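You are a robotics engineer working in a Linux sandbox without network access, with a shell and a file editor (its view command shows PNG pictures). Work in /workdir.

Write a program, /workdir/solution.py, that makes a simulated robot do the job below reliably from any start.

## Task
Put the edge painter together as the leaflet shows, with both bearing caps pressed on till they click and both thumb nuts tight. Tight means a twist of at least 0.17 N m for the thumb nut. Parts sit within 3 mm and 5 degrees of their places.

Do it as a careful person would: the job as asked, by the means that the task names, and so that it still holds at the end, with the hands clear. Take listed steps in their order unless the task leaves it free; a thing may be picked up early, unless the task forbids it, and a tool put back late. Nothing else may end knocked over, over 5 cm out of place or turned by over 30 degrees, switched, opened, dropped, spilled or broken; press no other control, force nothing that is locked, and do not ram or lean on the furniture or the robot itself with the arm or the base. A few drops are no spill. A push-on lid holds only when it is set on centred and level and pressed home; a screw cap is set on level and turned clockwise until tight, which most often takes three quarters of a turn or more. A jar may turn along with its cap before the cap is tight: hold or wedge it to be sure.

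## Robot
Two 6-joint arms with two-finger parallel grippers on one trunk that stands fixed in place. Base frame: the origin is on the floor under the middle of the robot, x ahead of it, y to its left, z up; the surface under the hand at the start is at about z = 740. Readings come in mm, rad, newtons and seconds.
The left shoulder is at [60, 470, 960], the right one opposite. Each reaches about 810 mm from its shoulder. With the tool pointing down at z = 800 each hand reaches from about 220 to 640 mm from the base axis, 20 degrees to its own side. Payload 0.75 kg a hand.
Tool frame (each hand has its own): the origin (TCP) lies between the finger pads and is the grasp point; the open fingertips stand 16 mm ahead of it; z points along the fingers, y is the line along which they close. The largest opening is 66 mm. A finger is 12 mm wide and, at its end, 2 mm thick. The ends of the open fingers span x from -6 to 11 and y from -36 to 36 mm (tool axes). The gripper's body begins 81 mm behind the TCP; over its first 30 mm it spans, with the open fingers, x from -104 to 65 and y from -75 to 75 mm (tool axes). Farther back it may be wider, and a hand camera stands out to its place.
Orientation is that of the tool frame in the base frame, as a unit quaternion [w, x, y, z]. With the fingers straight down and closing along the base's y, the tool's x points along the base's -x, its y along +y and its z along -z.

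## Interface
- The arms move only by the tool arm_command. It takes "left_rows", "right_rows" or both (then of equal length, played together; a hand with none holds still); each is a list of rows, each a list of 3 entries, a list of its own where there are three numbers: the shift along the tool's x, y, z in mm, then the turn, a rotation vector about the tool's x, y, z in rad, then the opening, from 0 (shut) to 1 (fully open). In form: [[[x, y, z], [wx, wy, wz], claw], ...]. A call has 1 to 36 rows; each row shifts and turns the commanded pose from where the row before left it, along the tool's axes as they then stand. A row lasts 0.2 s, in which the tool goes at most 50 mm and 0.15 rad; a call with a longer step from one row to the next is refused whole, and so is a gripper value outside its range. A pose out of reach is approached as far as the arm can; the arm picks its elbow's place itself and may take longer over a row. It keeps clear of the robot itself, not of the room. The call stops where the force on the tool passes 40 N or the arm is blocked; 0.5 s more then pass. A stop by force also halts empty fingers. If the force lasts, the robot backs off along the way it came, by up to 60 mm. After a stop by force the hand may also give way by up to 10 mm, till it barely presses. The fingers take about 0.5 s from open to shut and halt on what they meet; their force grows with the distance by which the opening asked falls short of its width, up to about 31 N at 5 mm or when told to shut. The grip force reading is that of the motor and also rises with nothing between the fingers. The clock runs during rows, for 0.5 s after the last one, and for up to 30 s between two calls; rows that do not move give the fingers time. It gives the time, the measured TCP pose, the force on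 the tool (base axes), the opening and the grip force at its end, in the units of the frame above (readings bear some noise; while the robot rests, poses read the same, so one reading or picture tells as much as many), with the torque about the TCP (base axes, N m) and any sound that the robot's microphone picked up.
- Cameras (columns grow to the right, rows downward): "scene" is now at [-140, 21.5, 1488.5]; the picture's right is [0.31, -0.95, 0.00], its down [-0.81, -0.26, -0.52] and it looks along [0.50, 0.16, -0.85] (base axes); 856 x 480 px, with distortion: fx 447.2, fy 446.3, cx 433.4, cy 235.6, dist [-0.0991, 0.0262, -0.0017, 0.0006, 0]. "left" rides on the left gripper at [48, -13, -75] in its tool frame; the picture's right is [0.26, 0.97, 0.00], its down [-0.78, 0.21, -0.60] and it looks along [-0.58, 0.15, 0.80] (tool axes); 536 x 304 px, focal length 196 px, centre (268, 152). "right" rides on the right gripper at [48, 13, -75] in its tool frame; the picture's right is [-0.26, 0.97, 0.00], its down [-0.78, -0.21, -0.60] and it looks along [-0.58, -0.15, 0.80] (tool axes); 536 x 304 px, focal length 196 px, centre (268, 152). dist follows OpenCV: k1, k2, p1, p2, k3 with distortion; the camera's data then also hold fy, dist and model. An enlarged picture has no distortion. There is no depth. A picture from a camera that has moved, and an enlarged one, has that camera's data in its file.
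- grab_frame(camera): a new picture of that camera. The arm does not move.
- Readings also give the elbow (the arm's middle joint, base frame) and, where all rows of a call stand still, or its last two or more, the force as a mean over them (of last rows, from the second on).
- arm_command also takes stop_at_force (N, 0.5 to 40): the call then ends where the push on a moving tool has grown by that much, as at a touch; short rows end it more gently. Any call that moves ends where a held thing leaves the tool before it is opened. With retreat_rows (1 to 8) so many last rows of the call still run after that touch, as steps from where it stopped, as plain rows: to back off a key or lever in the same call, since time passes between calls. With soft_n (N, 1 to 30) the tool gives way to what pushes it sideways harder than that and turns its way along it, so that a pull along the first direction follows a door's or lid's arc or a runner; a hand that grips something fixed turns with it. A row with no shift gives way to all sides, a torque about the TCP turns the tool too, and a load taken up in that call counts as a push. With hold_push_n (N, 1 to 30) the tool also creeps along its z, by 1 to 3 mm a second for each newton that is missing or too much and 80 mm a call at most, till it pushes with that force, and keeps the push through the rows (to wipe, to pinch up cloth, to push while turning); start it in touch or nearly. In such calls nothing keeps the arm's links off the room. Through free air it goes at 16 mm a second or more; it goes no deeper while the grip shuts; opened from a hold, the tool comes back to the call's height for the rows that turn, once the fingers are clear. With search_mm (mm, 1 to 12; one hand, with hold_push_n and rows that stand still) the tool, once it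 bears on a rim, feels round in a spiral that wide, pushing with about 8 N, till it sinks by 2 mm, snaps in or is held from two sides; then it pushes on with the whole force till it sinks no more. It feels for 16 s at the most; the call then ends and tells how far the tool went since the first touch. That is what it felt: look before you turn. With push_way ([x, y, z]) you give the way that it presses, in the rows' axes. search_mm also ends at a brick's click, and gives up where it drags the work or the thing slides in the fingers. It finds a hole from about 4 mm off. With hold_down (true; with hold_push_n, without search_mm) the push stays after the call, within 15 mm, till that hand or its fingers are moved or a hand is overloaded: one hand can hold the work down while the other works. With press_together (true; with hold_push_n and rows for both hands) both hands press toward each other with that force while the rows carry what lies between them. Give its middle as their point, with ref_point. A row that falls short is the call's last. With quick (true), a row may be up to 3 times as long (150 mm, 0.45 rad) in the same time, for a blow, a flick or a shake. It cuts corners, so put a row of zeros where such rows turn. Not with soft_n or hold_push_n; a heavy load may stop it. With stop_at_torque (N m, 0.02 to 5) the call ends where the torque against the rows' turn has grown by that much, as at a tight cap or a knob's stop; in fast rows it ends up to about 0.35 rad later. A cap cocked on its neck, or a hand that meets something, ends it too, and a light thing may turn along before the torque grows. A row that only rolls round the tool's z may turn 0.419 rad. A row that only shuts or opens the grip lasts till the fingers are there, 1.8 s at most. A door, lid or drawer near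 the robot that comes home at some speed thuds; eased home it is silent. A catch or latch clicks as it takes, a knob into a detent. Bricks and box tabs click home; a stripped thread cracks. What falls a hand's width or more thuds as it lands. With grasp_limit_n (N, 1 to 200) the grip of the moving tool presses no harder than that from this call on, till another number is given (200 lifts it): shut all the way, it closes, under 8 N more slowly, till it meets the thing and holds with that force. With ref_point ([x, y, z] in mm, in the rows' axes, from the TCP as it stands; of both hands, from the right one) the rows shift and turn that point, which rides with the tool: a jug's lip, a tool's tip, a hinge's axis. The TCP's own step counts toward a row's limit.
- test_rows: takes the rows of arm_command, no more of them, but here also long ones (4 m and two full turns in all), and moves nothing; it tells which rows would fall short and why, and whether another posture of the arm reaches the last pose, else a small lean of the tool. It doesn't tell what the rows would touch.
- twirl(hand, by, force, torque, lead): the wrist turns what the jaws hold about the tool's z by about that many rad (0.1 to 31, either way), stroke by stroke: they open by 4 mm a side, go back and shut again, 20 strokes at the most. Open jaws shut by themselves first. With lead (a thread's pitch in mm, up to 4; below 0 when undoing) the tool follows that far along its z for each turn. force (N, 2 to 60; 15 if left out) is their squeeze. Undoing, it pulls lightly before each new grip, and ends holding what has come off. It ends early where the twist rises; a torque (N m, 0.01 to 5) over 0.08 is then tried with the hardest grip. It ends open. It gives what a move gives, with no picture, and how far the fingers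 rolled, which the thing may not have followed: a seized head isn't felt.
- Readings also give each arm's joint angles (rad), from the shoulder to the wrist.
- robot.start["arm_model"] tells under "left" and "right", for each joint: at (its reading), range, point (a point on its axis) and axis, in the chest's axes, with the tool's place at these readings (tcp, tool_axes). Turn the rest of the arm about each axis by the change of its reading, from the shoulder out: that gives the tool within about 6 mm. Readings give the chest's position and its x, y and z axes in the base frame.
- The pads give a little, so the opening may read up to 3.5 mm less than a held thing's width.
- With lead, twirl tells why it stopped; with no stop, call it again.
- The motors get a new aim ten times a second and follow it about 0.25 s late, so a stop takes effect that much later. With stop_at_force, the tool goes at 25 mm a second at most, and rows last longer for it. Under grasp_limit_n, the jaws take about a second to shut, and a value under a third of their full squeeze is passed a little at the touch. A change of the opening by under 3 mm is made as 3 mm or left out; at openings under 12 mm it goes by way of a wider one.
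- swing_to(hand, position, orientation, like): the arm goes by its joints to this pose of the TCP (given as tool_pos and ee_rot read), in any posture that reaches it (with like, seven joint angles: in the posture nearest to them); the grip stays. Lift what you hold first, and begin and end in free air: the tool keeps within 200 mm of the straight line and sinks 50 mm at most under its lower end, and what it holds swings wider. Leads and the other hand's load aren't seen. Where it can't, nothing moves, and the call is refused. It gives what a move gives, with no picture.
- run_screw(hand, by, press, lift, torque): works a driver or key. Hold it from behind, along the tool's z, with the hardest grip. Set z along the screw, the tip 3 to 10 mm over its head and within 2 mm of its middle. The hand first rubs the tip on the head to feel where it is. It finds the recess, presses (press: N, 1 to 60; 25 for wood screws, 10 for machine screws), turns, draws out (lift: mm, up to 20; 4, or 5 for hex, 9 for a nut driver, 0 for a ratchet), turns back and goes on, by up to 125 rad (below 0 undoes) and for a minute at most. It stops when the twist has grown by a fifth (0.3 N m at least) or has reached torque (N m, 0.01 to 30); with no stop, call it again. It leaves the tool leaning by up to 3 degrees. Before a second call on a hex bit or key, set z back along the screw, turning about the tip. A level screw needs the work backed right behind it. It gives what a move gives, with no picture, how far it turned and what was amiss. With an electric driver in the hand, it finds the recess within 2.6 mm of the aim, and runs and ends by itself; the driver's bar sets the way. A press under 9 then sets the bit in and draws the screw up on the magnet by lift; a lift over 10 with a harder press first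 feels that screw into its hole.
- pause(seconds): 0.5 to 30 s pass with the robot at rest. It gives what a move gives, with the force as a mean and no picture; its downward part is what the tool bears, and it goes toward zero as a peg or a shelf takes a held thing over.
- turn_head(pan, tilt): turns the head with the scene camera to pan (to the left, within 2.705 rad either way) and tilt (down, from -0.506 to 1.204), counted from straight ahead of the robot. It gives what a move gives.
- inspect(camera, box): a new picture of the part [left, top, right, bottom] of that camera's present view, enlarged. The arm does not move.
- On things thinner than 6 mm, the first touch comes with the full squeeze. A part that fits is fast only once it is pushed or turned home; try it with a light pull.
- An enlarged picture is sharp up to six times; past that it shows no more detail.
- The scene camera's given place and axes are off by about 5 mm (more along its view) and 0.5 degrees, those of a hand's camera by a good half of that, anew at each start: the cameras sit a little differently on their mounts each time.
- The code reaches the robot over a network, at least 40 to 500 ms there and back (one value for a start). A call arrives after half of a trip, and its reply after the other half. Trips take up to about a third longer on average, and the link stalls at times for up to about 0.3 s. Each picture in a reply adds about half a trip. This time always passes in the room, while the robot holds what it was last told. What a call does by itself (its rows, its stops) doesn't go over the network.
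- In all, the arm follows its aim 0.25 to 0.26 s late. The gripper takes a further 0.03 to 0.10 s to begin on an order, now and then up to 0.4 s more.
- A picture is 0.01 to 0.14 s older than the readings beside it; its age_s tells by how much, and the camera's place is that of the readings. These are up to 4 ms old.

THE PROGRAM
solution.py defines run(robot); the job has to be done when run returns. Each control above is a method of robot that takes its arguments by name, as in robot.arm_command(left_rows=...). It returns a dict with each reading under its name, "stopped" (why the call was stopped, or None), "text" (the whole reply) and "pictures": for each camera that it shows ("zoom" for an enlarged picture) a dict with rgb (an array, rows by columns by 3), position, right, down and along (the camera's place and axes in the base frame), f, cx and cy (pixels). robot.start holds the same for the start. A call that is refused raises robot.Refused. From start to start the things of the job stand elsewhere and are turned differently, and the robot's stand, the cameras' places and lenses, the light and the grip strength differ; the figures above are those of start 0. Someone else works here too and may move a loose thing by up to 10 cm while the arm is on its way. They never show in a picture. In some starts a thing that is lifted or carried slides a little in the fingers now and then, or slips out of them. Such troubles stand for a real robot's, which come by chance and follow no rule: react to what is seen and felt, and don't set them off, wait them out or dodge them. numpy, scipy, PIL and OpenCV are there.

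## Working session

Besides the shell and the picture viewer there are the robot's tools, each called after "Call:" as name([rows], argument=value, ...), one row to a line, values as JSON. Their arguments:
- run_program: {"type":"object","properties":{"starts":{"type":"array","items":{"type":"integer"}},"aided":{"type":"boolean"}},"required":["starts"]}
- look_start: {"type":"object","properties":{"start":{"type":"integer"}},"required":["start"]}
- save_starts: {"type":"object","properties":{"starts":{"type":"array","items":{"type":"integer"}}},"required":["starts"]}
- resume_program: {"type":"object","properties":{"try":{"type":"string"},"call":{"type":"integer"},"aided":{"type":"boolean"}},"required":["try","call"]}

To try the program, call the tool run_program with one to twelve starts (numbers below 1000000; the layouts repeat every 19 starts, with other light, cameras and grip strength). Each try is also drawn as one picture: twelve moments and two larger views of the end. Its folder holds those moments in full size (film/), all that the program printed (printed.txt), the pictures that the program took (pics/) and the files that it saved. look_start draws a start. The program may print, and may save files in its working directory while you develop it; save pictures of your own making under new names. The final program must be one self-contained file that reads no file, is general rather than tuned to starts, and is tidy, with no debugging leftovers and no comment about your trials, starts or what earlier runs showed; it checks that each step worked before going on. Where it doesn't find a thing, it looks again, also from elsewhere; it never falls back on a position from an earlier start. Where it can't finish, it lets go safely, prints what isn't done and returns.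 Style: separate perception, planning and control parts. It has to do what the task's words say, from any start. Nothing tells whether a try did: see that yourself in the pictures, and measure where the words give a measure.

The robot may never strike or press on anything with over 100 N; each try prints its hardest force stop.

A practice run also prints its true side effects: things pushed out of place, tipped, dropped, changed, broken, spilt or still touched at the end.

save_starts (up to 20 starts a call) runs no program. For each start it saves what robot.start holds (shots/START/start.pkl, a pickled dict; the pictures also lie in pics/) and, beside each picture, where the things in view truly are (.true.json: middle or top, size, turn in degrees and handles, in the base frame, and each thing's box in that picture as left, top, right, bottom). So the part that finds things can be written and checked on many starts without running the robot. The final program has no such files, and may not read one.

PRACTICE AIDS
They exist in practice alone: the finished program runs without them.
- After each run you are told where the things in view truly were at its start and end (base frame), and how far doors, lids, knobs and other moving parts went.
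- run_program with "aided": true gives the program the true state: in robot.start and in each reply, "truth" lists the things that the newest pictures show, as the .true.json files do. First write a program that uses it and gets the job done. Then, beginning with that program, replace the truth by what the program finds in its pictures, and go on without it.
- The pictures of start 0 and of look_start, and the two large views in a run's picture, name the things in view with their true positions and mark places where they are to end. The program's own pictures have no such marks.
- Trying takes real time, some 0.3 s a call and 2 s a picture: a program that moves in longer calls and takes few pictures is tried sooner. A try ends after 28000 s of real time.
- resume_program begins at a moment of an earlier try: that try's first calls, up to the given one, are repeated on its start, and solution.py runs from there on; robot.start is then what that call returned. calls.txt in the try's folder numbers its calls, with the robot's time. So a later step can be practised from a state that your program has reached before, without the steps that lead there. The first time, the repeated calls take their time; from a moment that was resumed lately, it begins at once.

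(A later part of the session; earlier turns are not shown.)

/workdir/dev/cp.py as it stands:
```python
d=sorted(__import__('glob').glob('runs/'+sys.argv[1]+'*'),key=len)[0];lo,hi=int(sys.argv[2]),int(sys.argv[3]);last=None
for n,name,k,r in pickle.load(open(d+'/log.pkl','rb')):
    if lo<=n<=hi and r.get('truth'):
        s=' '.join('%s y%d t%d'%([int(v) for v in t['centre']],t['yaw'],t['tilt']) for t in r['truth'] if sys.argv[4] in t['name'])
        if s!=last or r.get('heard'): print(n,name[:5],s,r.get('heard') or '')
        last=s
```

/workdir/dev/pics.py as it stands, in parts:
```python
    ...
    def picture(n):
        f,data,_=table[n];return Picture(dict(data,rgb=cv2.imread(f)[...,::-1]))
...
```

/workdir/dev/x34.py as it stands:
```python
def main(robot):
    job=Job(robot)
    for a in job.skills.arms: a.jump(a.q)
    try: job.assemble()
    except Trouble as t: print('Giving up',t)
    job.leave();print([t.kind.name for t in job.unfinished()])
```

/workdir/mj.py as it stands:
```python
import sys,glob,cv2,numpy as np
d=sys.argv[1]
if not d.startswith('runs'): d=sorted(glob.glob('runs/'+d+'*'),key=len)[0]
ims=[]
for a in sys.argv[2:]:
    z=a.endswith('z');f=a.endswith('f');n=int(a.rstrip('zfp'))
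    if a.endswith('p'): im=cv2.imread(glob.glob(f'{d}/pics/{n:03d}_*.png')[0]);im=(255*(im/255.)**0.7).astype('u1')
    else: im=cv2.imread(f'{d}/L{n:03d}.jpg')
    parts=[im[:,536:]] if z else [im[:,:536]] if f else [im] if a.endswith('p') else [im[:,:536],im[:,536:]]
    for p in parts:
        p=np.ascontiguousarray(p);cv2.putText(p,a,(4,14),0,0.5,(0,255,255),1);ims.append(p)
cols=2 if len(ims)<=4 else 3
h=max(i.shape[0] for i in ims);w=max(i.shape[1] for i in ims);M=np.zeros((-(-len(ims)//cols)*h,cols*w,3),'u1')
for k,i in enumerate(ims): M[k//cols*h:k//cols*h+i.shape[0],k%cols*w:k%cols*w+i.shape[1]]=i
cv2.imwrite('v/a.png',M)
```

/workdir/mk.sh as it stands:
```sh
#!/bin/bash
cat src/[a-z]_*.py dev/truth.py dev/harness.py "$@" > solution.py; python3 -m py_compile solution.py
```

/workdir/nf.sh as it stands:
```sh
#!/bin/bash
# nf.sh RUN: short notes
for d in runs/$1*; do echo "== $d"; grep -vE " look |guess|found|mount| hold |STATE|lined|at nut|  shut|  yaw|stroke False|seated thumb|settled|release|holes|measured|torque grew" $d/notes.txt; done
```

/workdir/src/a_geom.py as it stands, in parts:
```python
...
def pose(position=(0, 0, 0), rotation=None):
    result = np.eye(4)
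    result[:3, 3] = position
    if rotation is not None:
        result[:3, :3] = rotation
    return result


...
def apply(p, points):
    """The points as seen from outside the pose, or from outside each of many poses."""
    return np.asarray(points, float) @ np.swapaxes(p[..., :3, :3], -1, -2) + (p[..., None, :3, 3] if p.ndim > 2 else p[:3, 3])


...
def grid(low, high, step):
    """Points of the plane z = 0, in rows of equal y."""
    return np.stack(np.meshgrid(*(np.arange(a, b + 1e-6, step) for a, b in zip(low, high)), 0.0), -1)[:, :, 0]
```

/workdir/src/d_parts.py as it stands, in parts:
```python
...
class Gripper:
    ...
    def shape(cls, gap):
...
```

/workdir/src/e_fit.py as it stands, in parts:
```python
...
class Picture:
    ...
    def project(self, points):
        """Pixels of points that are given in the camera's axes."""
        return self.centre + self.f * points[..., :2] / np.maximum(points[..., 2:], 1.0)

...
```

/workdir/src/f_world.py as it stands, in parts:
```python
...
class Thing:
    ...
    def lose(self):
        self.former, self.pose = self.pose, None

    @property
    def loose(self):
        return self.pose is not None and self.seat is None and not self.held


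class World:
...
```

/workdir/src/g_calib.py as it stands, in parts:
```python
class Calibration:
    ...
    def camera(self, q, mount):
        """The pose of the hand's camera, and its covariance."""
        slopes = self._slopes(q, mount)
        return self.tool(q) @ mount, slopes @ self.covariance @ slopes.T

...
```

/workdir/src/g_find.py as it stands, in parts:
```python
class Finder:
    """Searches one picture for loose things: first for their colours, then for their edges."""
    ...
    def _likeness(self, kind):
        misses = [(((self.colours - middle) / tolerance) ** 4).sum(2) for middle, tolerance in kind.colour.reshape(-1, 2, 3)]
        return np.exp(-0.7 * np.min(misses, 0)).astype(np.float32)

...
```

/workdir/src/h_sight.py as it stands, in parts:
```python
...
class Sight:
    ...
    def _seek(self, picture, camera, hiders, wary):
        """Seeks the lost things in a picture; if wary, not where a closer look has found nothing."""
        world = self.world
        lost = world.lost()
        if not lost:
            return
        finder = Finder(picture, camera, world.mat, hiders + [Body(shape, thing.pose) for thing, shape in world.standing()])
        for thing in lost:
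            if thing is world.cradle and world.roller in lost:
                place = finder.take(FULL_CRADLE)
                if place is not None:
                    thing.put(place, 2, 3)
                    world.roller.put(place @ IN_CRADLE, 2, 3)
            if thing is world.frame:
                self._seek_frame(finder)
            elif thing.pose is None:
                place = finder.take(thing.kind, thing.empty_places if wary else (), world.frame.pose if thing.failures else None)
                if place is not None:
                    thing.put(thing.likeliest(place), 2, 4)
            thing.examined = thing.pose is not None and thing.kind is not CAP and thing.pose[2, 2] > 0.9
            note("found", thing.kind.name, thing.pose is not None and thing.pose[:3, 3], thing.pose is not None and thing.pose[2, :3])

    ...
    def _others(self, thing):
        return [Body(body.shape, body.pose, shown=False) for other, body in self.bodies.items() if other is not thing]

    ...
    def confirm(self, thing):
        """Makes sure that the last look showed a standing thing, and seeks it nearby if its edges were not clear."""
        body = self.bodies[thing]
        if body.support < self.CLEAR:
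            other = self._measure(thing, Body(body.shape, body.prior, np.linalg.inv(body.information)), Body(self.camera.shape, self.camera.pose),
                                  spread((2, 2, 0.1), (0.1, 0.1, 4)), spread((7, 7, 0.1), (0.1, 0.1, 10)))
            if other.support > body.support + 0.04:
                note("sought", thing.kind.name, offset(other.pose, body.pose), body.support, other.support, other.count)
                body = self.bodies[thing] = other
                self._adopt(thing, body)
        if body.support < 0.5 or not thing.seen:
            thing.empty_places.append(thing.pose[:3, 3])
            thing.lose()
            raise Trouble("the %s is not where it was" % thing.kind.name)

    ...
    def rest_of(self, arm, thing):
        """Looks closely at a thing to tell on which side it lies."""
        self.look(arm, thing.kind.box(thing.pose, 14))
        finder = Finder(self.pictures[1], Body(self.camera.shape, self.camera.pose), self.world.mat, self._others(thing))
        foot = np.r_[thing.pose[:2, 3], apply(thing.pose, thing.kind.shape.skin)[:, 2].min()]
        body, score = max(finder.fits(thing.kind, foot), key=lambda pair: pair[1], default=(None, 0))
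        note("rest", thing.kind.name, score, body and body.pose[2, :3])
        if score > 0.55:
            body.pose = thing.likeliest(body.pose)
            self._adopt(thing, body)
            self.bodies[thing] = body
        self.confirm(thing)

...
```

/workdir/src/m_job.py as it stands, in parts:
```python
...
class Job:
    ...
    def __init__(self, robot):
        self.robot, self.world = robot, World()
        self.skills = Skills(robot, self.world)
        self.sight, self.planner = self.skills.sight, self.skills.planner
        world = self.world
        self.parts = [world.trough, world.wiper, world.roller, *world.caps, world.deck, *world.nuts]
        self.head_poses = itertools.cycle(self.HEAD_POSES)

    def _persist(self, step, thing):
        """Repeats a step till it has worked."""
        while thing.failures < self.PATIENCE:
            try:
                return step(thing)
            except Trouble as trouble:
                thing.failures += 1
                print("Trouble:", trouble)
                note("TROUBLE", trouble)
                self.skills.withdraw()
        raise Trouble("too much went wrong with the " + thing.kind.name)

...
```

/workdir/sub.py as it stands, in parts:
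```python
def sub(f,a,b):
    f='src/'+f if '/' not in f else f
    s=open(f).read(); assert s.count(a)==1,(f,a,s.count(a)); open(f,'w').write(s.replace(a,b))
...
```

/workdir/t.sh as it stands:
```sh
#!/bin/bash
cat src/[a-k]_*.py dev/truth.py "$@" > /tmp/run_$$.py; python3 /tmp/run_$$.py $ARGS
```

Call:
resume_program(try="037_start58", call=903, aided=true)

```text
start 58: the program ran to its end; ended at 2019 s after 270 calls; force stops 0; side effects: none; picture: runs/038_start58/film.png
truly, at the start (base frame, mm): edge painter frame middle [400.0, 95.0, 772.0], turned 173.0 degrees; paint trough middle [498.0, 245.0, 751.0], turned 34.0 degrees; paint roller middle [402.0, 231.0, 764.0], turned -66.0 degrees; paint wiper middle [227.0, 136.0, 751.0], turned -139.0 degrees; guide deck middle [427.0, -96.0, 748.0], turned 54.0 degrees; bearing cap middle [495.0, 179.0, 745.0], turned -14.0 degrees; bearing cap middle [413.0, 336.0, 745.0], turned -74.0 degrees; thumb nut middle [296.0, 241.0, 747.0], turned -138.0 degrees; thumb nut middle [246.0, -114.0, 747.0], turned 77.0 degrees; roller cradle middle [402.0, 231.0, 754.0], turned -66.0 degrees; case lid middle [390.0, -300.0, 767.0], turned 0.0 degrees; oval turn lock middle [395.0, 445.0, 749.0], turned -90.0 degrees; knurled handle nut middle [320.0, 460.0, 748.0], turned -90.0 degrees; name card frame middle [480.0, 450.0, 744.0], turned -90.0 degrees; knurled handle nut middle [265.0, 460.0, 748.0], turned -90.0 degrees; edge painter leaflet middle [666.0, 52.0, 873.0], turned -89.0 degrees
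truly, at the end (base frame, mm): edge painter frame middle [402.0, 98.0, 772.0], turned 175.0 degrees; paint trough middle [401.0, 98.0, 763.0], turned 174.0 degrees; paint roller middle [402.0, 98.0, 779.0], turned -6.0 degrees; paint wiper middle [374.0, 101.0, 775.0], turned -5.0 degrees; guide deck middle [401.0, 99.0, 798.0], turned 175.0 degrees; bearing cap middle [404.0, 121.0, 792.0], turned 174.0 degrees; bearing cap middle [399.0, 75.0, 792.0], turned 175.0 degrees; thumb nut middle [337.0, 76.0, 800.0], turned -33.0 degrees; thumb nut middle [466.0, 120.0, 800.0], turned -126.0 degrees; long divider middle [336.0, -540.0, 762.0], turned -90.0 degrees; short divider middle [304.0, -540.0, 762.0], turned -90.0 degrees; knurled handle nut middle [320.0, 460.0, 748.0], turned -90.0 degrees; short divider middle [272.0, -540.0, 762.0], turned -90.0 degrees; knurled handle nut middle [265.0, 460.0, 748.0], turned -90.0 degrees; rivet cap middle [320.0, 521.0, 745.0], turned -90.0 degrees; short divider middle [240.0, -540.0, 762.0], turned -90.0 degrees
Trouble: the fingers missed the thumb nut
Trouble: the fingers missed the thumb nut
Trouble: the thumb nut is not where it was
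[]
calls 1173 clock 2019 real 273
```

```bash
cd /workdir; ./nf.sh 038_start58 | tail -40; ARGS="038_start58 903 1040 thumb" ./t.sh dev/cp.py
```

```text
== runs/038_start58
909 MOVE thumb nut left w14 lean 14>14 skew 0 [391.  95.] -> [280. 191.] 
919 TROUBLE the fingers missed the thumb nut
926 MOVE thumb nut left w14 lean 22>22 skew 0 [391.  97.] -> [320. 271.] 
929 sought thumb nut [10.3 -3.0 -0.0 | 0.0 0.2 -1.2] 0.54 0.65 332
938 TROUBLE the fingers missed the thumb nut
945 MOVE thumb nut left w14 lean 0>0 skew 0 [401.  95.] -> [320. 211.] 
948 sought thumb nut [-8.1 3.5 0.0 | -0.0 -0.0 1.9] 0.49 0.76 166
951 TROUBLE the thumb nut is not where it was
961 rest thumb nut 0.64 [ 0.  1. -0.]
961 MOVE thumb nut right w14 lean 15>14 skew 0 [ 254. -105.] -> [278. -89.] 
986 sought thumb nut [-5.4 18.9 -0.2 | -0.0 -0.0 0.8] 0.48 0.80 201
986 put down [-0.8 15.2 -0.1 | -0.0 0.0 0.1]
986 MOVE thumb nut right w22 lean 52>37 skew 0 [277. -74.] -> [318. -29.] 
1014 put down [0.6 0.0 -0.1 | 0.0 0.0 -0.8]
1014 MOVE thumb nut left w22 lean 7>7 skew 0 [319. -29.] -> [465. 116.] seat
1039 lowered thumb nut [-0.2 0.1 -3.5 | 0.4 -0.2 -0.0]
1041 lowered thumb nut [0.3 -0.2 -0.2 | 0.5 -0.2 -0.1]
1143 stroke True 1.47 0.02 20.40
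1156 stroke True 2.51 0.02 20.40
1168 firmed True 2.40 -0.02 20.40
1171   final yaw ([402.0, 98.0], 175.0, [152.0, 59.0])
904 swing [336, 73, 800] y-34 t0 [256, -106, 751] y-9 t90 
973 arm_c [336, 73, 800] y-34 t0 [256, -105, 751] y-9 t90 
976 arm_c [336, 73, 800] y-34 t0 [257, -105, 785] y-9 t90 
977 arm_c [336, 73, 800] y-34 t0 [277, -86, 774] y-89 t91 
980 arm_c [336, 73, 800] y-34 t0 [280, -86, 758] y-90 t90 
981 arm_c [336, 73, 800] y-34 t0 [281, -86, 758] y-90 t90 
982 arm_c [336, 73, 800] y-34 t0 [279, -88, 751] y-89 t90 
983 arm_c [336, 73, 800] y-34 t0 [279, -74, 751] y90 t90 
998 arm_c [336, 73, 800] y-34 t0 [279, -75, 751] y91 t90 
1001 arm_c [336, 73, 800] y-34 t0 [279, -75, 751] y90 t90 
1002 arm_c [336, 73, 800] y-34 t0 [278, -75, 785] y91 t90 
1003 arm_c [336, 73, 800] y-34 t0 [318, -29, 819] y-91 t1 
1004 arm_c [336, 73, 800] y-34 t0 [316, -32, 787] y-91 t1 
1007 arm_c [336, 73, 800] y-34 t0 [321, -28, 753] y-91 t1 
1008 arm_c [336, 73, 800] y-34 t0 [322, -28, 753] y-91 t1 
1009 arm_c [336, 73, 800] y-34 t0 [320, -30, 747] y-91 t0 
1030 arm_c [336, 73, 800] y-34 t0 [320, -31, 749] y-91 t0 
1031 arm_c [336, 73, 800] y-34 t0 [320, -30, 779] y-91 t0 
1032 arm_c [336, 73, 800] y-34 t0 [464, 117, 829] y-96 t3 
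1035 arm_c [336, 73, 800] y-34 t0 [467, 114, 822] y-97 t3 
1036 grab_ [336, 73, 800] y-34 t0 [467, 114, 821] y-97 t3 
1038 arm_c [336, 73, 800] y-34 t0 [466, 114, 821] y-97 t3 
1039 arm_c [336, 73, 800] y-34 t0 [465, 116, 809] y-97 t3 
1040 arm_c [336, 73, 800] y-34 t0 [466, 115, 808] y-97 t3 
```

```bash
cd /workdir; cat src/g_find*; grep -v "measured\|lined up\|settled\|final" runs/038_start58/notes.txt | head -50
```

```text
class Finder:
    """Searches one picture for loose things: first for their colours, then for their edges."""
    STEP, SURE = 2.0, 0.6
    LEDGES = (12, 15, 53)  # heights of the frame's foot, the trough's floor and the deck, on which a dropped thing may lie
    AREA = grid((-230, -380), (230, 350), STEP)

    def __init__(self, picture, camera, mat, hiders):
        self.picture, self.camera, self.mat = picture, camera, mat
        self.hiders = [Body(b.shape, b.pose, shown=False) for b in hiders]
        self.view = inv(camera.pose @ picture.drift)
        bare = apply(mat, grid((-180, -220), (160, 220), 10).reshape(-1, 3))
        bare = bare[self._in_view(bare)]
        grey = np.median(self._at(picture.rgb, bare) if len(bare) > 20 else picture.rgb.reshape(-1, 3), 0)
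        red, green, blue = np.moveaxis(np.log((cv2.GaussianBlur(picture.rgb, (0, 0), 0.8) + 6) / (grey + 6)), -1, 0)
        self.colours = np.dstack([(red + green + blue) / 3, red - green, green - blue])

    def _at(self, image, points):
        pixels = self.picture.project(apply(self.view, points))
        return self.picture.sample(image, pixels if points.ndim > 2 else pixels[None]).reshape(points.shape[:-1] + image.shape[2:])

    def _in_view(self, points):
        seen = apply(self.view, points)
        visible = (seen[:, 2] > 25) & self.picture.contains(self.picture.project(seen))
        for body in self.hiders + [self.camera] * (self.camera.shape is not None):
            keep = np.flatnonzero(visible)
            visible[keep] = ~body.shape.hides(apply(inv(body.pose), points[keep]), inv(self.view @ body.pose)[:3, 3])
        return visible

    def _likeness(self, kind):
        misses = [(((self.colours - middle) / tolerance) ** 4).sum(2) for middle, tolerance in kind.colour.reshape(-1, 2, 3)]
        return np.exp(-0.7 * np.min(misses, 0)).astype(np.float32)

    def _at_workplace(self, points):
        """Whether points lie clear of the leaflets and of the neighbours' work."""
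        x, y, _ = np.moveaxis(apply(inv(self.mat), points), -1, 0)
        return (x < 215) & (y < 304) & (y > -350)

    def seeds(self, kind, level, frame):
        """The points of the table, or of the frame at a level above it, at which the kind's footprint best covers its colour."""
        height = min(apply(kind.rests[0], kind.shape.skin)[:, 2].mean(), 12)
        points = apply(self.mat, self.AREA + (level + height) * EZ)
        plan = self._at(self._likeness(kind), points)
        coloured = plan > 0.2
        coloured[coloured] = self._in_view(points[coloured])
        plan, heat = plan * coloured, np.zeros_like(plan)
        half = self.STEP * int(kind.radius / self.STEP + 8)
        cells = grid((-half, -half), (half, half), self.STEP)
        for yaw in kind.headings(kind.rests[0])[::2]:
            back = inv(turn(EZ, yaw) @ kind.rests[0])
            inside = kind.shape.hides(apply(back, cells.reshape(-1, 3)), apply(back, 1e5 * EZ)).reshape(cells.shape[:2]).astype(np.float32)
            rim = cv2.dilate(inside, np.ones((11, 11))) - cv2.dilate(inside, np.ones((5, 5)))
            heat = np.maximum(heat, cv2.filter2D(plan, -1, inside / inside.sum() - rim / rim.sum()))
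        heat *= (np.abs(apply(inv(frame), points)[..., :2]) < FRAME_FOOT).all(-1) if level else self._at_workplace(points)
        seeds, least = [], max(0.12, 0.25 * heat.max())
        while len(seeds) < 5 and heat.max() > least:
            row, column = np.unravel_index(heat.argmax(), heat.shape)
            seeds.append(points[row, column] - height * EZ)
            cv2.circle(heat, (int(column), int(row)), int(kind.radius / self.STEP) + 1, 0.0, -1)
        return seeds

    def _guesses(self, kind, rest, seed):
        """The two poses near the seed in which the edges of a thing in this rest agree best with the picture."""
        span = 6 + 0.25 * kind.radius
        steps = np.linspace(-span, span, 2 * int(span / 2.2) + 1)
        shifts = np.array([shift(x, y) for x in steps for y in steps])
        reach = int(np.clip(2.2 * self.picture.f / apply(self.view, seed)[2], 2, 10))
        stride = 1 + len(kind.shape.samples) // 250
        middle = (apply(rest, kind.shape.skin).max(0) + apply(rest, kind.shape.skin).min(0)) * (0.5, 0.5, 0)
        options = []
        for yaw in kind.headings(rest):
            place = pose(seed, rot(EZ * yaw)) @ pose(-middle) @ rest
            trace = Traces(self.picture, self.camera, [Body(kind.shape, place)] + self.hiders, 0, stride)
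            if len(trace.body) > 10:
                scores = self.picture.agreement(self.view @ shifts @ place, trace.points, trace.direction, trace.weight, reach)
                options.append((scores.max(), shifts[scores.argmax()] @ place))
        return [place for _, place in sorted(options, key=lambda option: -option[0])[:2]]

    def _overlap(self, body, likeness):
        """How well the body's silhouette and the patch of its colour cover each other, from 0 to 1."""
        eye, skin = inv(self.view)[:3, 3], apply(body.pose, body.shape.skin)
        level = skin[:, 2].min() + 0.5
        shadow = eye + (skin - eye) * (eye[2] - level) / np.maximum(eye[2] - skin[:, 2:], 20)
        low, high = shadow.min(0)[:2] - 5, shadow.max(0)[:2] + 5
        points = grid(low, high, (high - low).max() / 45).reshape(-1, 3) + level * EZ
        points = points[self._in_view(points)]
        if len(points) < 50:
            return 0.0
        covered, colour = body.shape.hides(apply(inv(body.pose), points), apply(inv(body.pose), eye)), self._at(likeness, points)
        return (covered * colour).sum() / (np.maximum(covered, colour).sum() + 1e-6)

    def fits(self, kind, seed):
        """Bodies fitted near the seed in each of the kind's rests, with scores for their edges."""
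        for rank, rest in enumerate(kind.rests):
            for guess in self._guesses(kind, rest, seed):
                body = Body(kind.shape, guess, spread((4, 4, 0.1), (0.1, 0.1, 8)))
                fit([self.picture], self.camera, [body] + self.hiders, (3.0, 1.8, 1.1))
                if self._at_workplace(body.pose[:3, 3]) and all(
                        body.shape.clearance(other.shape, inv(body.pose) @ other.pose) > -2 for other in self.hiders):
                    yield body, body.support * body.count / (body.count + 4) - 0.04 * (rank > 0)

    def take(self, kind, shunned=(), frame=None):
        """Finds one thing of the kind, away from the shunned points, and gives its pose. From then on it hides others.

        Given the frame's pose, it is also sought on the frame.
        """
        likeness, best, best_score = self._likeness(kind), None, self.SURE
        for seed in (seed for level in (0, *self.LEDGES * (frame is not None)) for seed in self.seeds(kind, level, frame)):
            if all(norm(seed[:2] - point[:2]) > 15 for point in shunned):
                for body, score in self.fits(kind, seed):
                    score += 0.5 * (self._overlap(body, likeness) - 0.6)
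                    note("   guess", kind.name, 0, apply(inv(self.mat), body.pose[:3, 3]), body.support, body.count, score)
                    if score > best_score:
                        best, best_score = body, score
            if best_score > 0.8:
                break
        if best:
            self.hiders.append(Body(best.shape, best.pose, shown=False))
            return best.pose


def find_mat(picture):
    """The pose of this workplace's mat in a picture of the scene camera, roughly."""
    places = np.array([pose((x, y, World.TABLE), rot(EZ * yaw * DEG))
                       for x in range(320, 600, 6) for y in range(-220, 260, 6) for yaw in range(-8, 9, 2)])
    samples = MAT_OUTLINE.samples[::3]
    return places[picture.agreement(inv(picture.camera) @ places, samples[:, :3], samples[:, 3:6], samples[:, 13], 3).argmax()]
905 STATE thumb nut
909 MOVE thumb nut left w14 lean 14>14 skew 0 [391.  95.] -> [280. 191.] 
912 look left [-0.3 -0.3 0.1 | 0.0 -0.0 -0.0] sup 0.70 n 1912 fr72 nu64 1.0s
915 look left [0.0 -0.1 -0.2 | 0.1 -0.0 -0.0] sup 0.66 n 1436 fr64 nu58 0.9s
919   shut 0.00 23.70
919 TROUBLE the fingers missed the thumb nut
922 STATE thumb nut
926 MOVE thumb nut left w14 lean 22>22 skew 0 [391.  97.] -> [320. 271.] 
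929 look left [-0.3 -0.1 0.3 | 0.0 -0.0 0.0] sup 0.70 n 1732 fr70 nu53 0.9s
929 sought thumb nut [10.3 -3.0 -0.0 | 0.0 0.2 -1.2] 0.54 0.65 332
932 look left [0.0 -0.2 -0.4 | 0.2 -0.0 -0.1] sup 0.71 n 1339 fr72 nu67 0.9s
938   shut 0.00 23.20
938 TROUBLE the fingers missed the thumb nut
941 STATE thumb nut
945 MOVE thumb nut left w14 lean 0>0 skew 0 [401.  95.] -> [320. 211.] 
948 look left [0.3 0.2 0.2 | -0.2 0.1 -0.1] sup 0.65 n 1994 fr67 nu49 1.1s
948 sought thumb nut [-8.1 3.5 0.0 | -0.0 -0.0 1.9] 0.49 0.76 166
951 look left [0.5 0.2 -0.1 | -0.0 0.1 -0.1] sup 0.63 n 1766 fr62 nu49 1.0s
951 TROUBLE the thumb nut is not where it was
954 STATE thumb nut
958    guess thumb nut 0 [-139.48 -228.34    7.  ] 0.60 179 0.47
958    guess thumb nut 0 [-137.71 -225.67   10.8 ] 0.78 114 0.68
958    guess thumb nut 0 [-137.76 -225.58   10.8 ] 0.79 114 0.68
958    guess thumb nut 0 [-139.54 -228.54    7.  ] 0.59 179 0.42
958    guess thumb nut 0 [ 200.72 -157.92    7.  ] 0.79 182 0.56
958    guess thumb nut 0 [ 199.09 -159.19   10.8 ] 0.68 166 0.43
958    guess thumb nut 0 [ 200.27 -157.79   10.79] 0.68 182 0.41
958    guess thumb nut 0 [ 200.66 -157.93    7.  ] 0.78 182 0.51
958 found thumb nut [ 255.25 -104.74  750.76] [-0.  1.  0.]
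961 look left [0.2 -0.1 0.2 | 0.1 -0.0 -0.1] sup 0.76 n 980 nu70 0.9s
961 rest thumb nut 0.64 [ 0.  1. -0.]
961 MOVE thumb nut right w14 lean 15>14 skew 0 [ 254. -105.] -> [278. -89.] 
966 look right [-0.1 -0.1 0.1 | 0.1 0.0 0.0] sup 0.79 n 693 fr61 nu68 1.0s
969 look right [0.2 -0.0 0.2 | 0.0 -0.0 -0.0] sup 0.82 n 455 nu73 0.9s
973   shut 13.60 30.00
975 look right [-0.1 -0.1 -0.1 | 0.0 0.0 -0.0] sup 0.85 n 214  1.7s
975 hold thumb nut [-0.2 -0.4 0.0 | -0.4 0.0 -0.1] 0.82 146
979 look right [0.1 0.0 0.2 | 0.0 0.0 -0.1] sup 0.85 n 292  1.5s
979 hold thumb nut [0.0 0.0 0.1 | -0.2 0.0 0.3] 0.80 154
982 release [-0.4 0.3 -0.6 | 0.0 -0.0 0.2]
986 look right [-0.0 -0.2 -0.0 | 0.0 -0.0 -0.0] sup 0.72 n 465 nu48 1.0s
986 sought thumb nut [-5.4 18.9 -0.2 | -0.0 -0.0 0.8] 0.48 0.80 201
986 put down [-0.8 15.2 -0.1 | -0.0 0.0 0.1]
986 MOVE thumb nut right w22 lean 52>37 skew 0 [277. -74.] -> [318. -29.] 
990 look right [0.6 0.1 -0.0 | 0.0 -0.0 0.1] sup 0.68 n 1126 fr74 nu73 1.4s
994 look right [-0.3 -0.1 -0.1 | -0.1 0.0 -0.0] sup 0.63 n 766 nu75 1.1s
998   shut 20.40 30.40
1000 look right [0.5 -0.1 -28.4 | 0.1 0.4 0.0] sup 0.61 n 201  2.1s
1000 hold thumb nut [0.8 0.1 -0.7 | 0.2 -0.2 0.2] 0.75 202
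1006 look right [0.2 -0.2 -0.0 | -0.1 -0.0 0.1] sup 0.82 n 644 fr74 1.3s
```

```bash
cd /workdir; grep -v "measured\|lined up\|settled\|final" runs/037_start58/notes.txt | sed -n '/^889/,$p' | head -60; head -12 runs/038_start58/notes.txt; python3 mj.py 038_start58 912z 915z 929z 932z
```

```text
889 TROUBLE the thumb nut slipped out of the fingers
892 STATE thumb nut
897 survey misses thumb nut 0.39 182
897    guess thumb nut 0 [-138.69 -222.86    7.  ] 0.72 179 0.57
897    guess thumb nut 0 [-138.12 -225.59   10.8 ] 0.78 114 0.65
897    guess thumb nut 0 [-137.83 -225.45   10.8 ] 0.80 114 0.65
897    guess thumb nut 0 [-138.69 -222.87    7.  ] 0.72 179 0.53
897    guess thumb nut 0 [ 200.75 -157.91    7.  ] 0.78 182 0.55
897    guess thumb nut 0 [ 199.15 -159.12   10.8 ] 0.69 167 0.45
897    guess thumb nut 0 [ 198.81 -157.69   10.79] 0.72 181 0.45
897    guess thumb nut 0 [ 200.67 -157.91    7.  ] 0.78 182 0.51
897    guess thumb nut 0 [ -0.04 -26.35  60.  ] 0.61 157 0.62
897    guess thumb nut 0 [ -3.18 -26.01  63.8 ] 0.73 152 0.72
897    guess thumb nut 0 [ -3.14 -26.18  63.8 ] 0.73 149 0.72
897    guess thumb nut 0 [ -0.12 -26.16  60.  ] 0.61 159 0.59
897    guess thumb nut 0 [ -0.   -26.24  60.  ] 0.61 159 0.63
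897    guess thumb nut 0 [ -3.17 -26.03  63.8 ] 0.73 152 0.72
897    guess thumb nut 0 [ -0.01 -26.25  60.  ] 0.61 159 0.58
897    guess thumb nut 0 [  0.02 -26.3   60.  ] 0.61 158 0.62
897    guess thumb nut 0 [ -3.16 -26.04  63.8 ] 0.73 152 0.72
897    guess thumb nut 0 [ -3.21 -26.24  63.8 ] 0.73 150 0.71
897    guess thumb nut 0 [ -0.03 -26.21  60.  ] 0.61 160 0.59
897 found thumb nut [390.85  94.12 803.79] [-0.  1. -0.]
900 look left [-0.3 -0.1 0.1 | -0.1 -0.1 -0.0] sup 0.68 n 4108 fr70 cr78 nu58 1.1s
900 rest thumb nut 0.50 [0. 1. 0.]
900 TROUBLE there is no way to move the thumb nut
903 STATE thumb nut
907 TROUBLE there is no way to move the thumb nut
907 STATE thumb nut
909 TROUBLE there is no way to move the thumb nut
905 STATE thumb nut
909 MOVE thumb nut left w14 lean 14>14 skew 0 [391.  95.] -> [280. 191.] 
912 look left [-0.3 -0.3 0.1 | 0.0 -0.0 -0.0] sup 0.70 n 1912 fr72 nu64 1.0s
912    measured 0.64 0.64 0.00
915 look left [0.0 -0.1 -0.2 | 0.1 -0.0 -0.0] sup 0.66 n 1436 fr64 nu58 0.9s
915    measured 0.44 0.61 0.64
916 lined up 1 1.00 5.53
918 settled [0.2 1.4 -1.7 | 0.6 0.4 0.4]
919   shut 0.00 23.70
919 TROUBLE the fingers missed the thumb nut
922 STATE thumb nut
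926 MOVE thumb nut left w14 lean 22>22 skew 0 [391.  97.] -> [320. 271.] 
```

View /workdir/v/a.png

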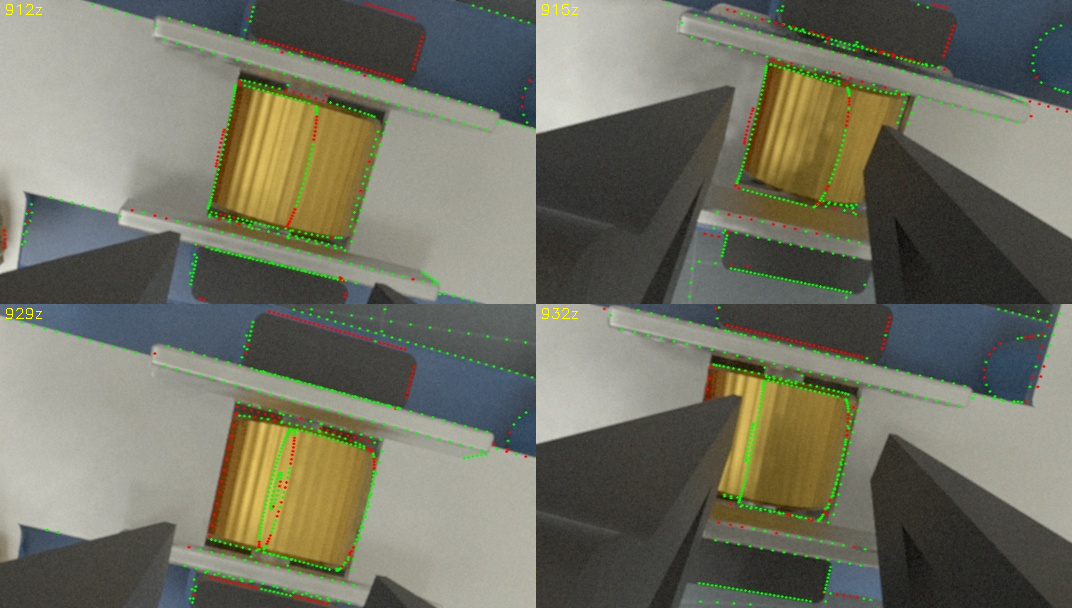

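```bash
cd /workdir; python3 - <<'EOF'
from sub import *
sub('g_find.py','''    def __init__(self, picture, camera, mat, hiders):
        self.picture, self.camera, self.mat = picture, camera, mat
''','''    def __init__(self, picture, camera, world, hiders):
        self.picture, self.camera, self.world, self.mat = picture, camera, world, world.mat
''')
sub('g_find.py','bare = apply(mat, grid(','bare = apply(self.mat, grid(')
sub('g_find.py','''    def _likeness(self, kind):
        misses = [(((self.colours - middle) / tolerance) ** 4).sum(2) for middle, tolerance in kind.colour.reshape(-1, 2, 3)]
        return np.exp(-0.7 * np.min(misses, 0)).astype(np.float32)
''','''    def _likeness(self, kind):
        """How well each pixel has the kind's colour, but for those of seated parts of the same colour."""
        misses = [(((self.colours - middle) / tolerance) ** 4).sum(2) for middle, tolerance in kind.colour.reshape(-1, 2, 3)]
        likeness, frame = np.exp(-0.7 * np.min(misses, 0)).astype(np.float32), self.world.frame
        for thing in self.world.things:
            if thing.seat is not None and frame.pose is not None and np.array_equal(thing.kind.colour, kind.colour):
                skin = apply(self.view @ frame.pose @ thing.seat, thing.kind.shape.skin)
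                if skin[:, 2].min() > 25:
                    cv2.fillConvexPoly(likeness, cv2.convexHull(self.picture.project(skin).astype(np.int32)), 0.0)
        return likeness
''')
sub('h_sight.py','Finder(picture, camera, world.mat, hiders','Finder(picture, camera, world, hiders')
sub('h_sight.py','self.camera.pose), self.world.mat, self._others(thing))','self.camera.pose), self.world, self._others(thing))')
sub('h_sight.py','''            thing.empty_places.append(thing.pose[:3, 3])
            thing.lose()
''','''            thing.miss()
''')
sub('f_world.py','''        self.former, self.pose = self.pose, None
''','''        self.former, self.pose = self.pose, None

    def miss(self):
        """Counts it as lost, and its place as one where a look from afar is not to be trusted."""
        self.empty_places.append(self.pose[:3, 3])
        self.lose()
''')
sub('m_job.py','''        """Repeats a step till it has worked."""
        while thing.failures < self.PATIENCE:
            try:
                return step(thing)
            except Trouble as trouble:
                thing.failures += 1
''','''        """Repeats a step till it has worked. If the same goes wrong twice running, the thing is sought anew."""
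        last = None
        while thing.failures < self.PATIENCE:
            try:
                return step(thing)
            except Trouble as trouble:
                if str(trouble) == last and thing.loose:
                    thing.miss()
                last, thing.failures = str(trouble), thing.failures + 1
''')
EOF
grep -n "def project" -A12 src/e_fit.py; grep -n "Finder(" src/* dev/harness.py; ./rs.sh 037_start58 892 dev/x34.py
```

```text
23:    def project(self, points):
24-        """Pixels of points that are given in the camera's axes."""
25-        return self.centre + self.f * points[..., :2] / np.maximum(points[..., 2:], 1.0)
26-
27-    def rays(self, pixels):
28-        flat = (np.asarray(pixels, float) - self.centre) / self.f
29-        return np.concatenate([flat, np.ones(flat.shape[:-1] + (1,))], -1)
30-
31-    def contains(self, pixels, margin=0):
32-        return ((pixels >= margin) & (pixels <= self.size - 1 - margin)).all(-1)
33-
34-    def sample(self, image, pixels):
35-        grid = pixels.reshape(len(pixels), -1, 2).astype(np.float32)
src/h_sight.py:70:        finder = Finder(picture, camera, world, hiders + [Body(shape, thing.pose) for thing, shape in world.standing()])
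src/h_sight.py:216:        finder = Finder(self.pictures[1], Body(self.camera.shape, self.camera.pose), self.world, self._others(thing))
```

Call:
resume_program(try="037_start58", call=892, aided=true)

```text
start 58: the program ran to its end; ended at 1920 s after 224 calls; force stops 0; side effects: none; picture: runs/039_start58/film.png
truly, at the start (base frame, mm): edge painter frame middle [400.0, 95.0, 772.0], turned 173.0 degrees; paint trough middle [498.0, 245.0, 751.0], turned 34.0 degrees; paint roller middle [402.0, 231.0, 764.0], turned -66.0 degrees; paint wiper middle [227.0, 136.0, 751.0], turned -139.0 degrees; guide deck middle [427.0, -96.0, 748.0], turned 54.0 degrees; bearing cap middle [495.0, 179.0, 745.0], turned -14.0 degrees; bearing cap middle [413.0, 336.0, 745.0], turned -74.0 degrees; thumb nut middle [296.0, 241.0, 747.0], turned -138.0 degrees; thumb nut middle [246.0, -114.0, 747.0], turned 77.0 degrees; roller cradle middle [402.0, 231.0, 754.0], turned -66.0 degrees; case lid middle [390.0, -300.0, 767.0], turned 0.0 degrees; oval turn lock middle [395.0, 445.0, 749.0], turned -90.0 degrees; knurled handle nut middle [320.0, 460.0, 748.0], turned -90.0 degrees; name card frame middle [480.0, 450.0, 744.0], turned -90.0 degrees; knurled handle nut middle [265.0, 460.0, 748.0], turned -90.0 degrees; edge painter leaflet middle [666.0, 52.0, 873.0], turned -89.0 degrees
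truly, at the end (base frame, mm): edge painter frame middle [401.0, 98.0, 772.0], turned 175.0 degrees; paint trough middle [401.0, 98.0, 763.0], turned 175.0 degrees; paint roller middle [401.0, 98.0, 779.0], turned -5.0 degrees; paint wiper middle [374.0, 101.0, 775.0], turned -5.0 degrees; guide deck middle [401.0, 99.0, 798.0], turned 175.0 degrees; bearing cap middle [403.0, 122.0, 792.0], turned 175.0 degrees; bearing cap middle [399.0, 75.0, 792.0], turned 175.0 degrees; thumb nut middle [337.0, 75.0, 800.0], turned -33.0 degrees; thumb nut middle [465.0, 121.0, 800.0], turned -100.0 degrees; long divider middle [336.0, -540.0, 762.0], turned -90.0 degrees; short divider middle [304.0, -540.0, 762.0], turned -90.0 degrees; short divider middle [272.0, -540.0, 762.0], turned -90.0 degrees; knurled handle nut middle [320.0, 460.0, 748.0], turned -90.0 degrees; knurled handle nut middle [265.0, 460.0, 748.0], turned -90.0 degrees; short divider middle [240.0, -540.0, 762.0], turned -90.0 degrees; rivet cap middle [320.0, 521.0, 745.0], turned -90.0 degrees
[]
calls 1116 clock 1920 real 235
```

```bash
cd /workdir; ./mk.sh
```

```text
(no output)
```

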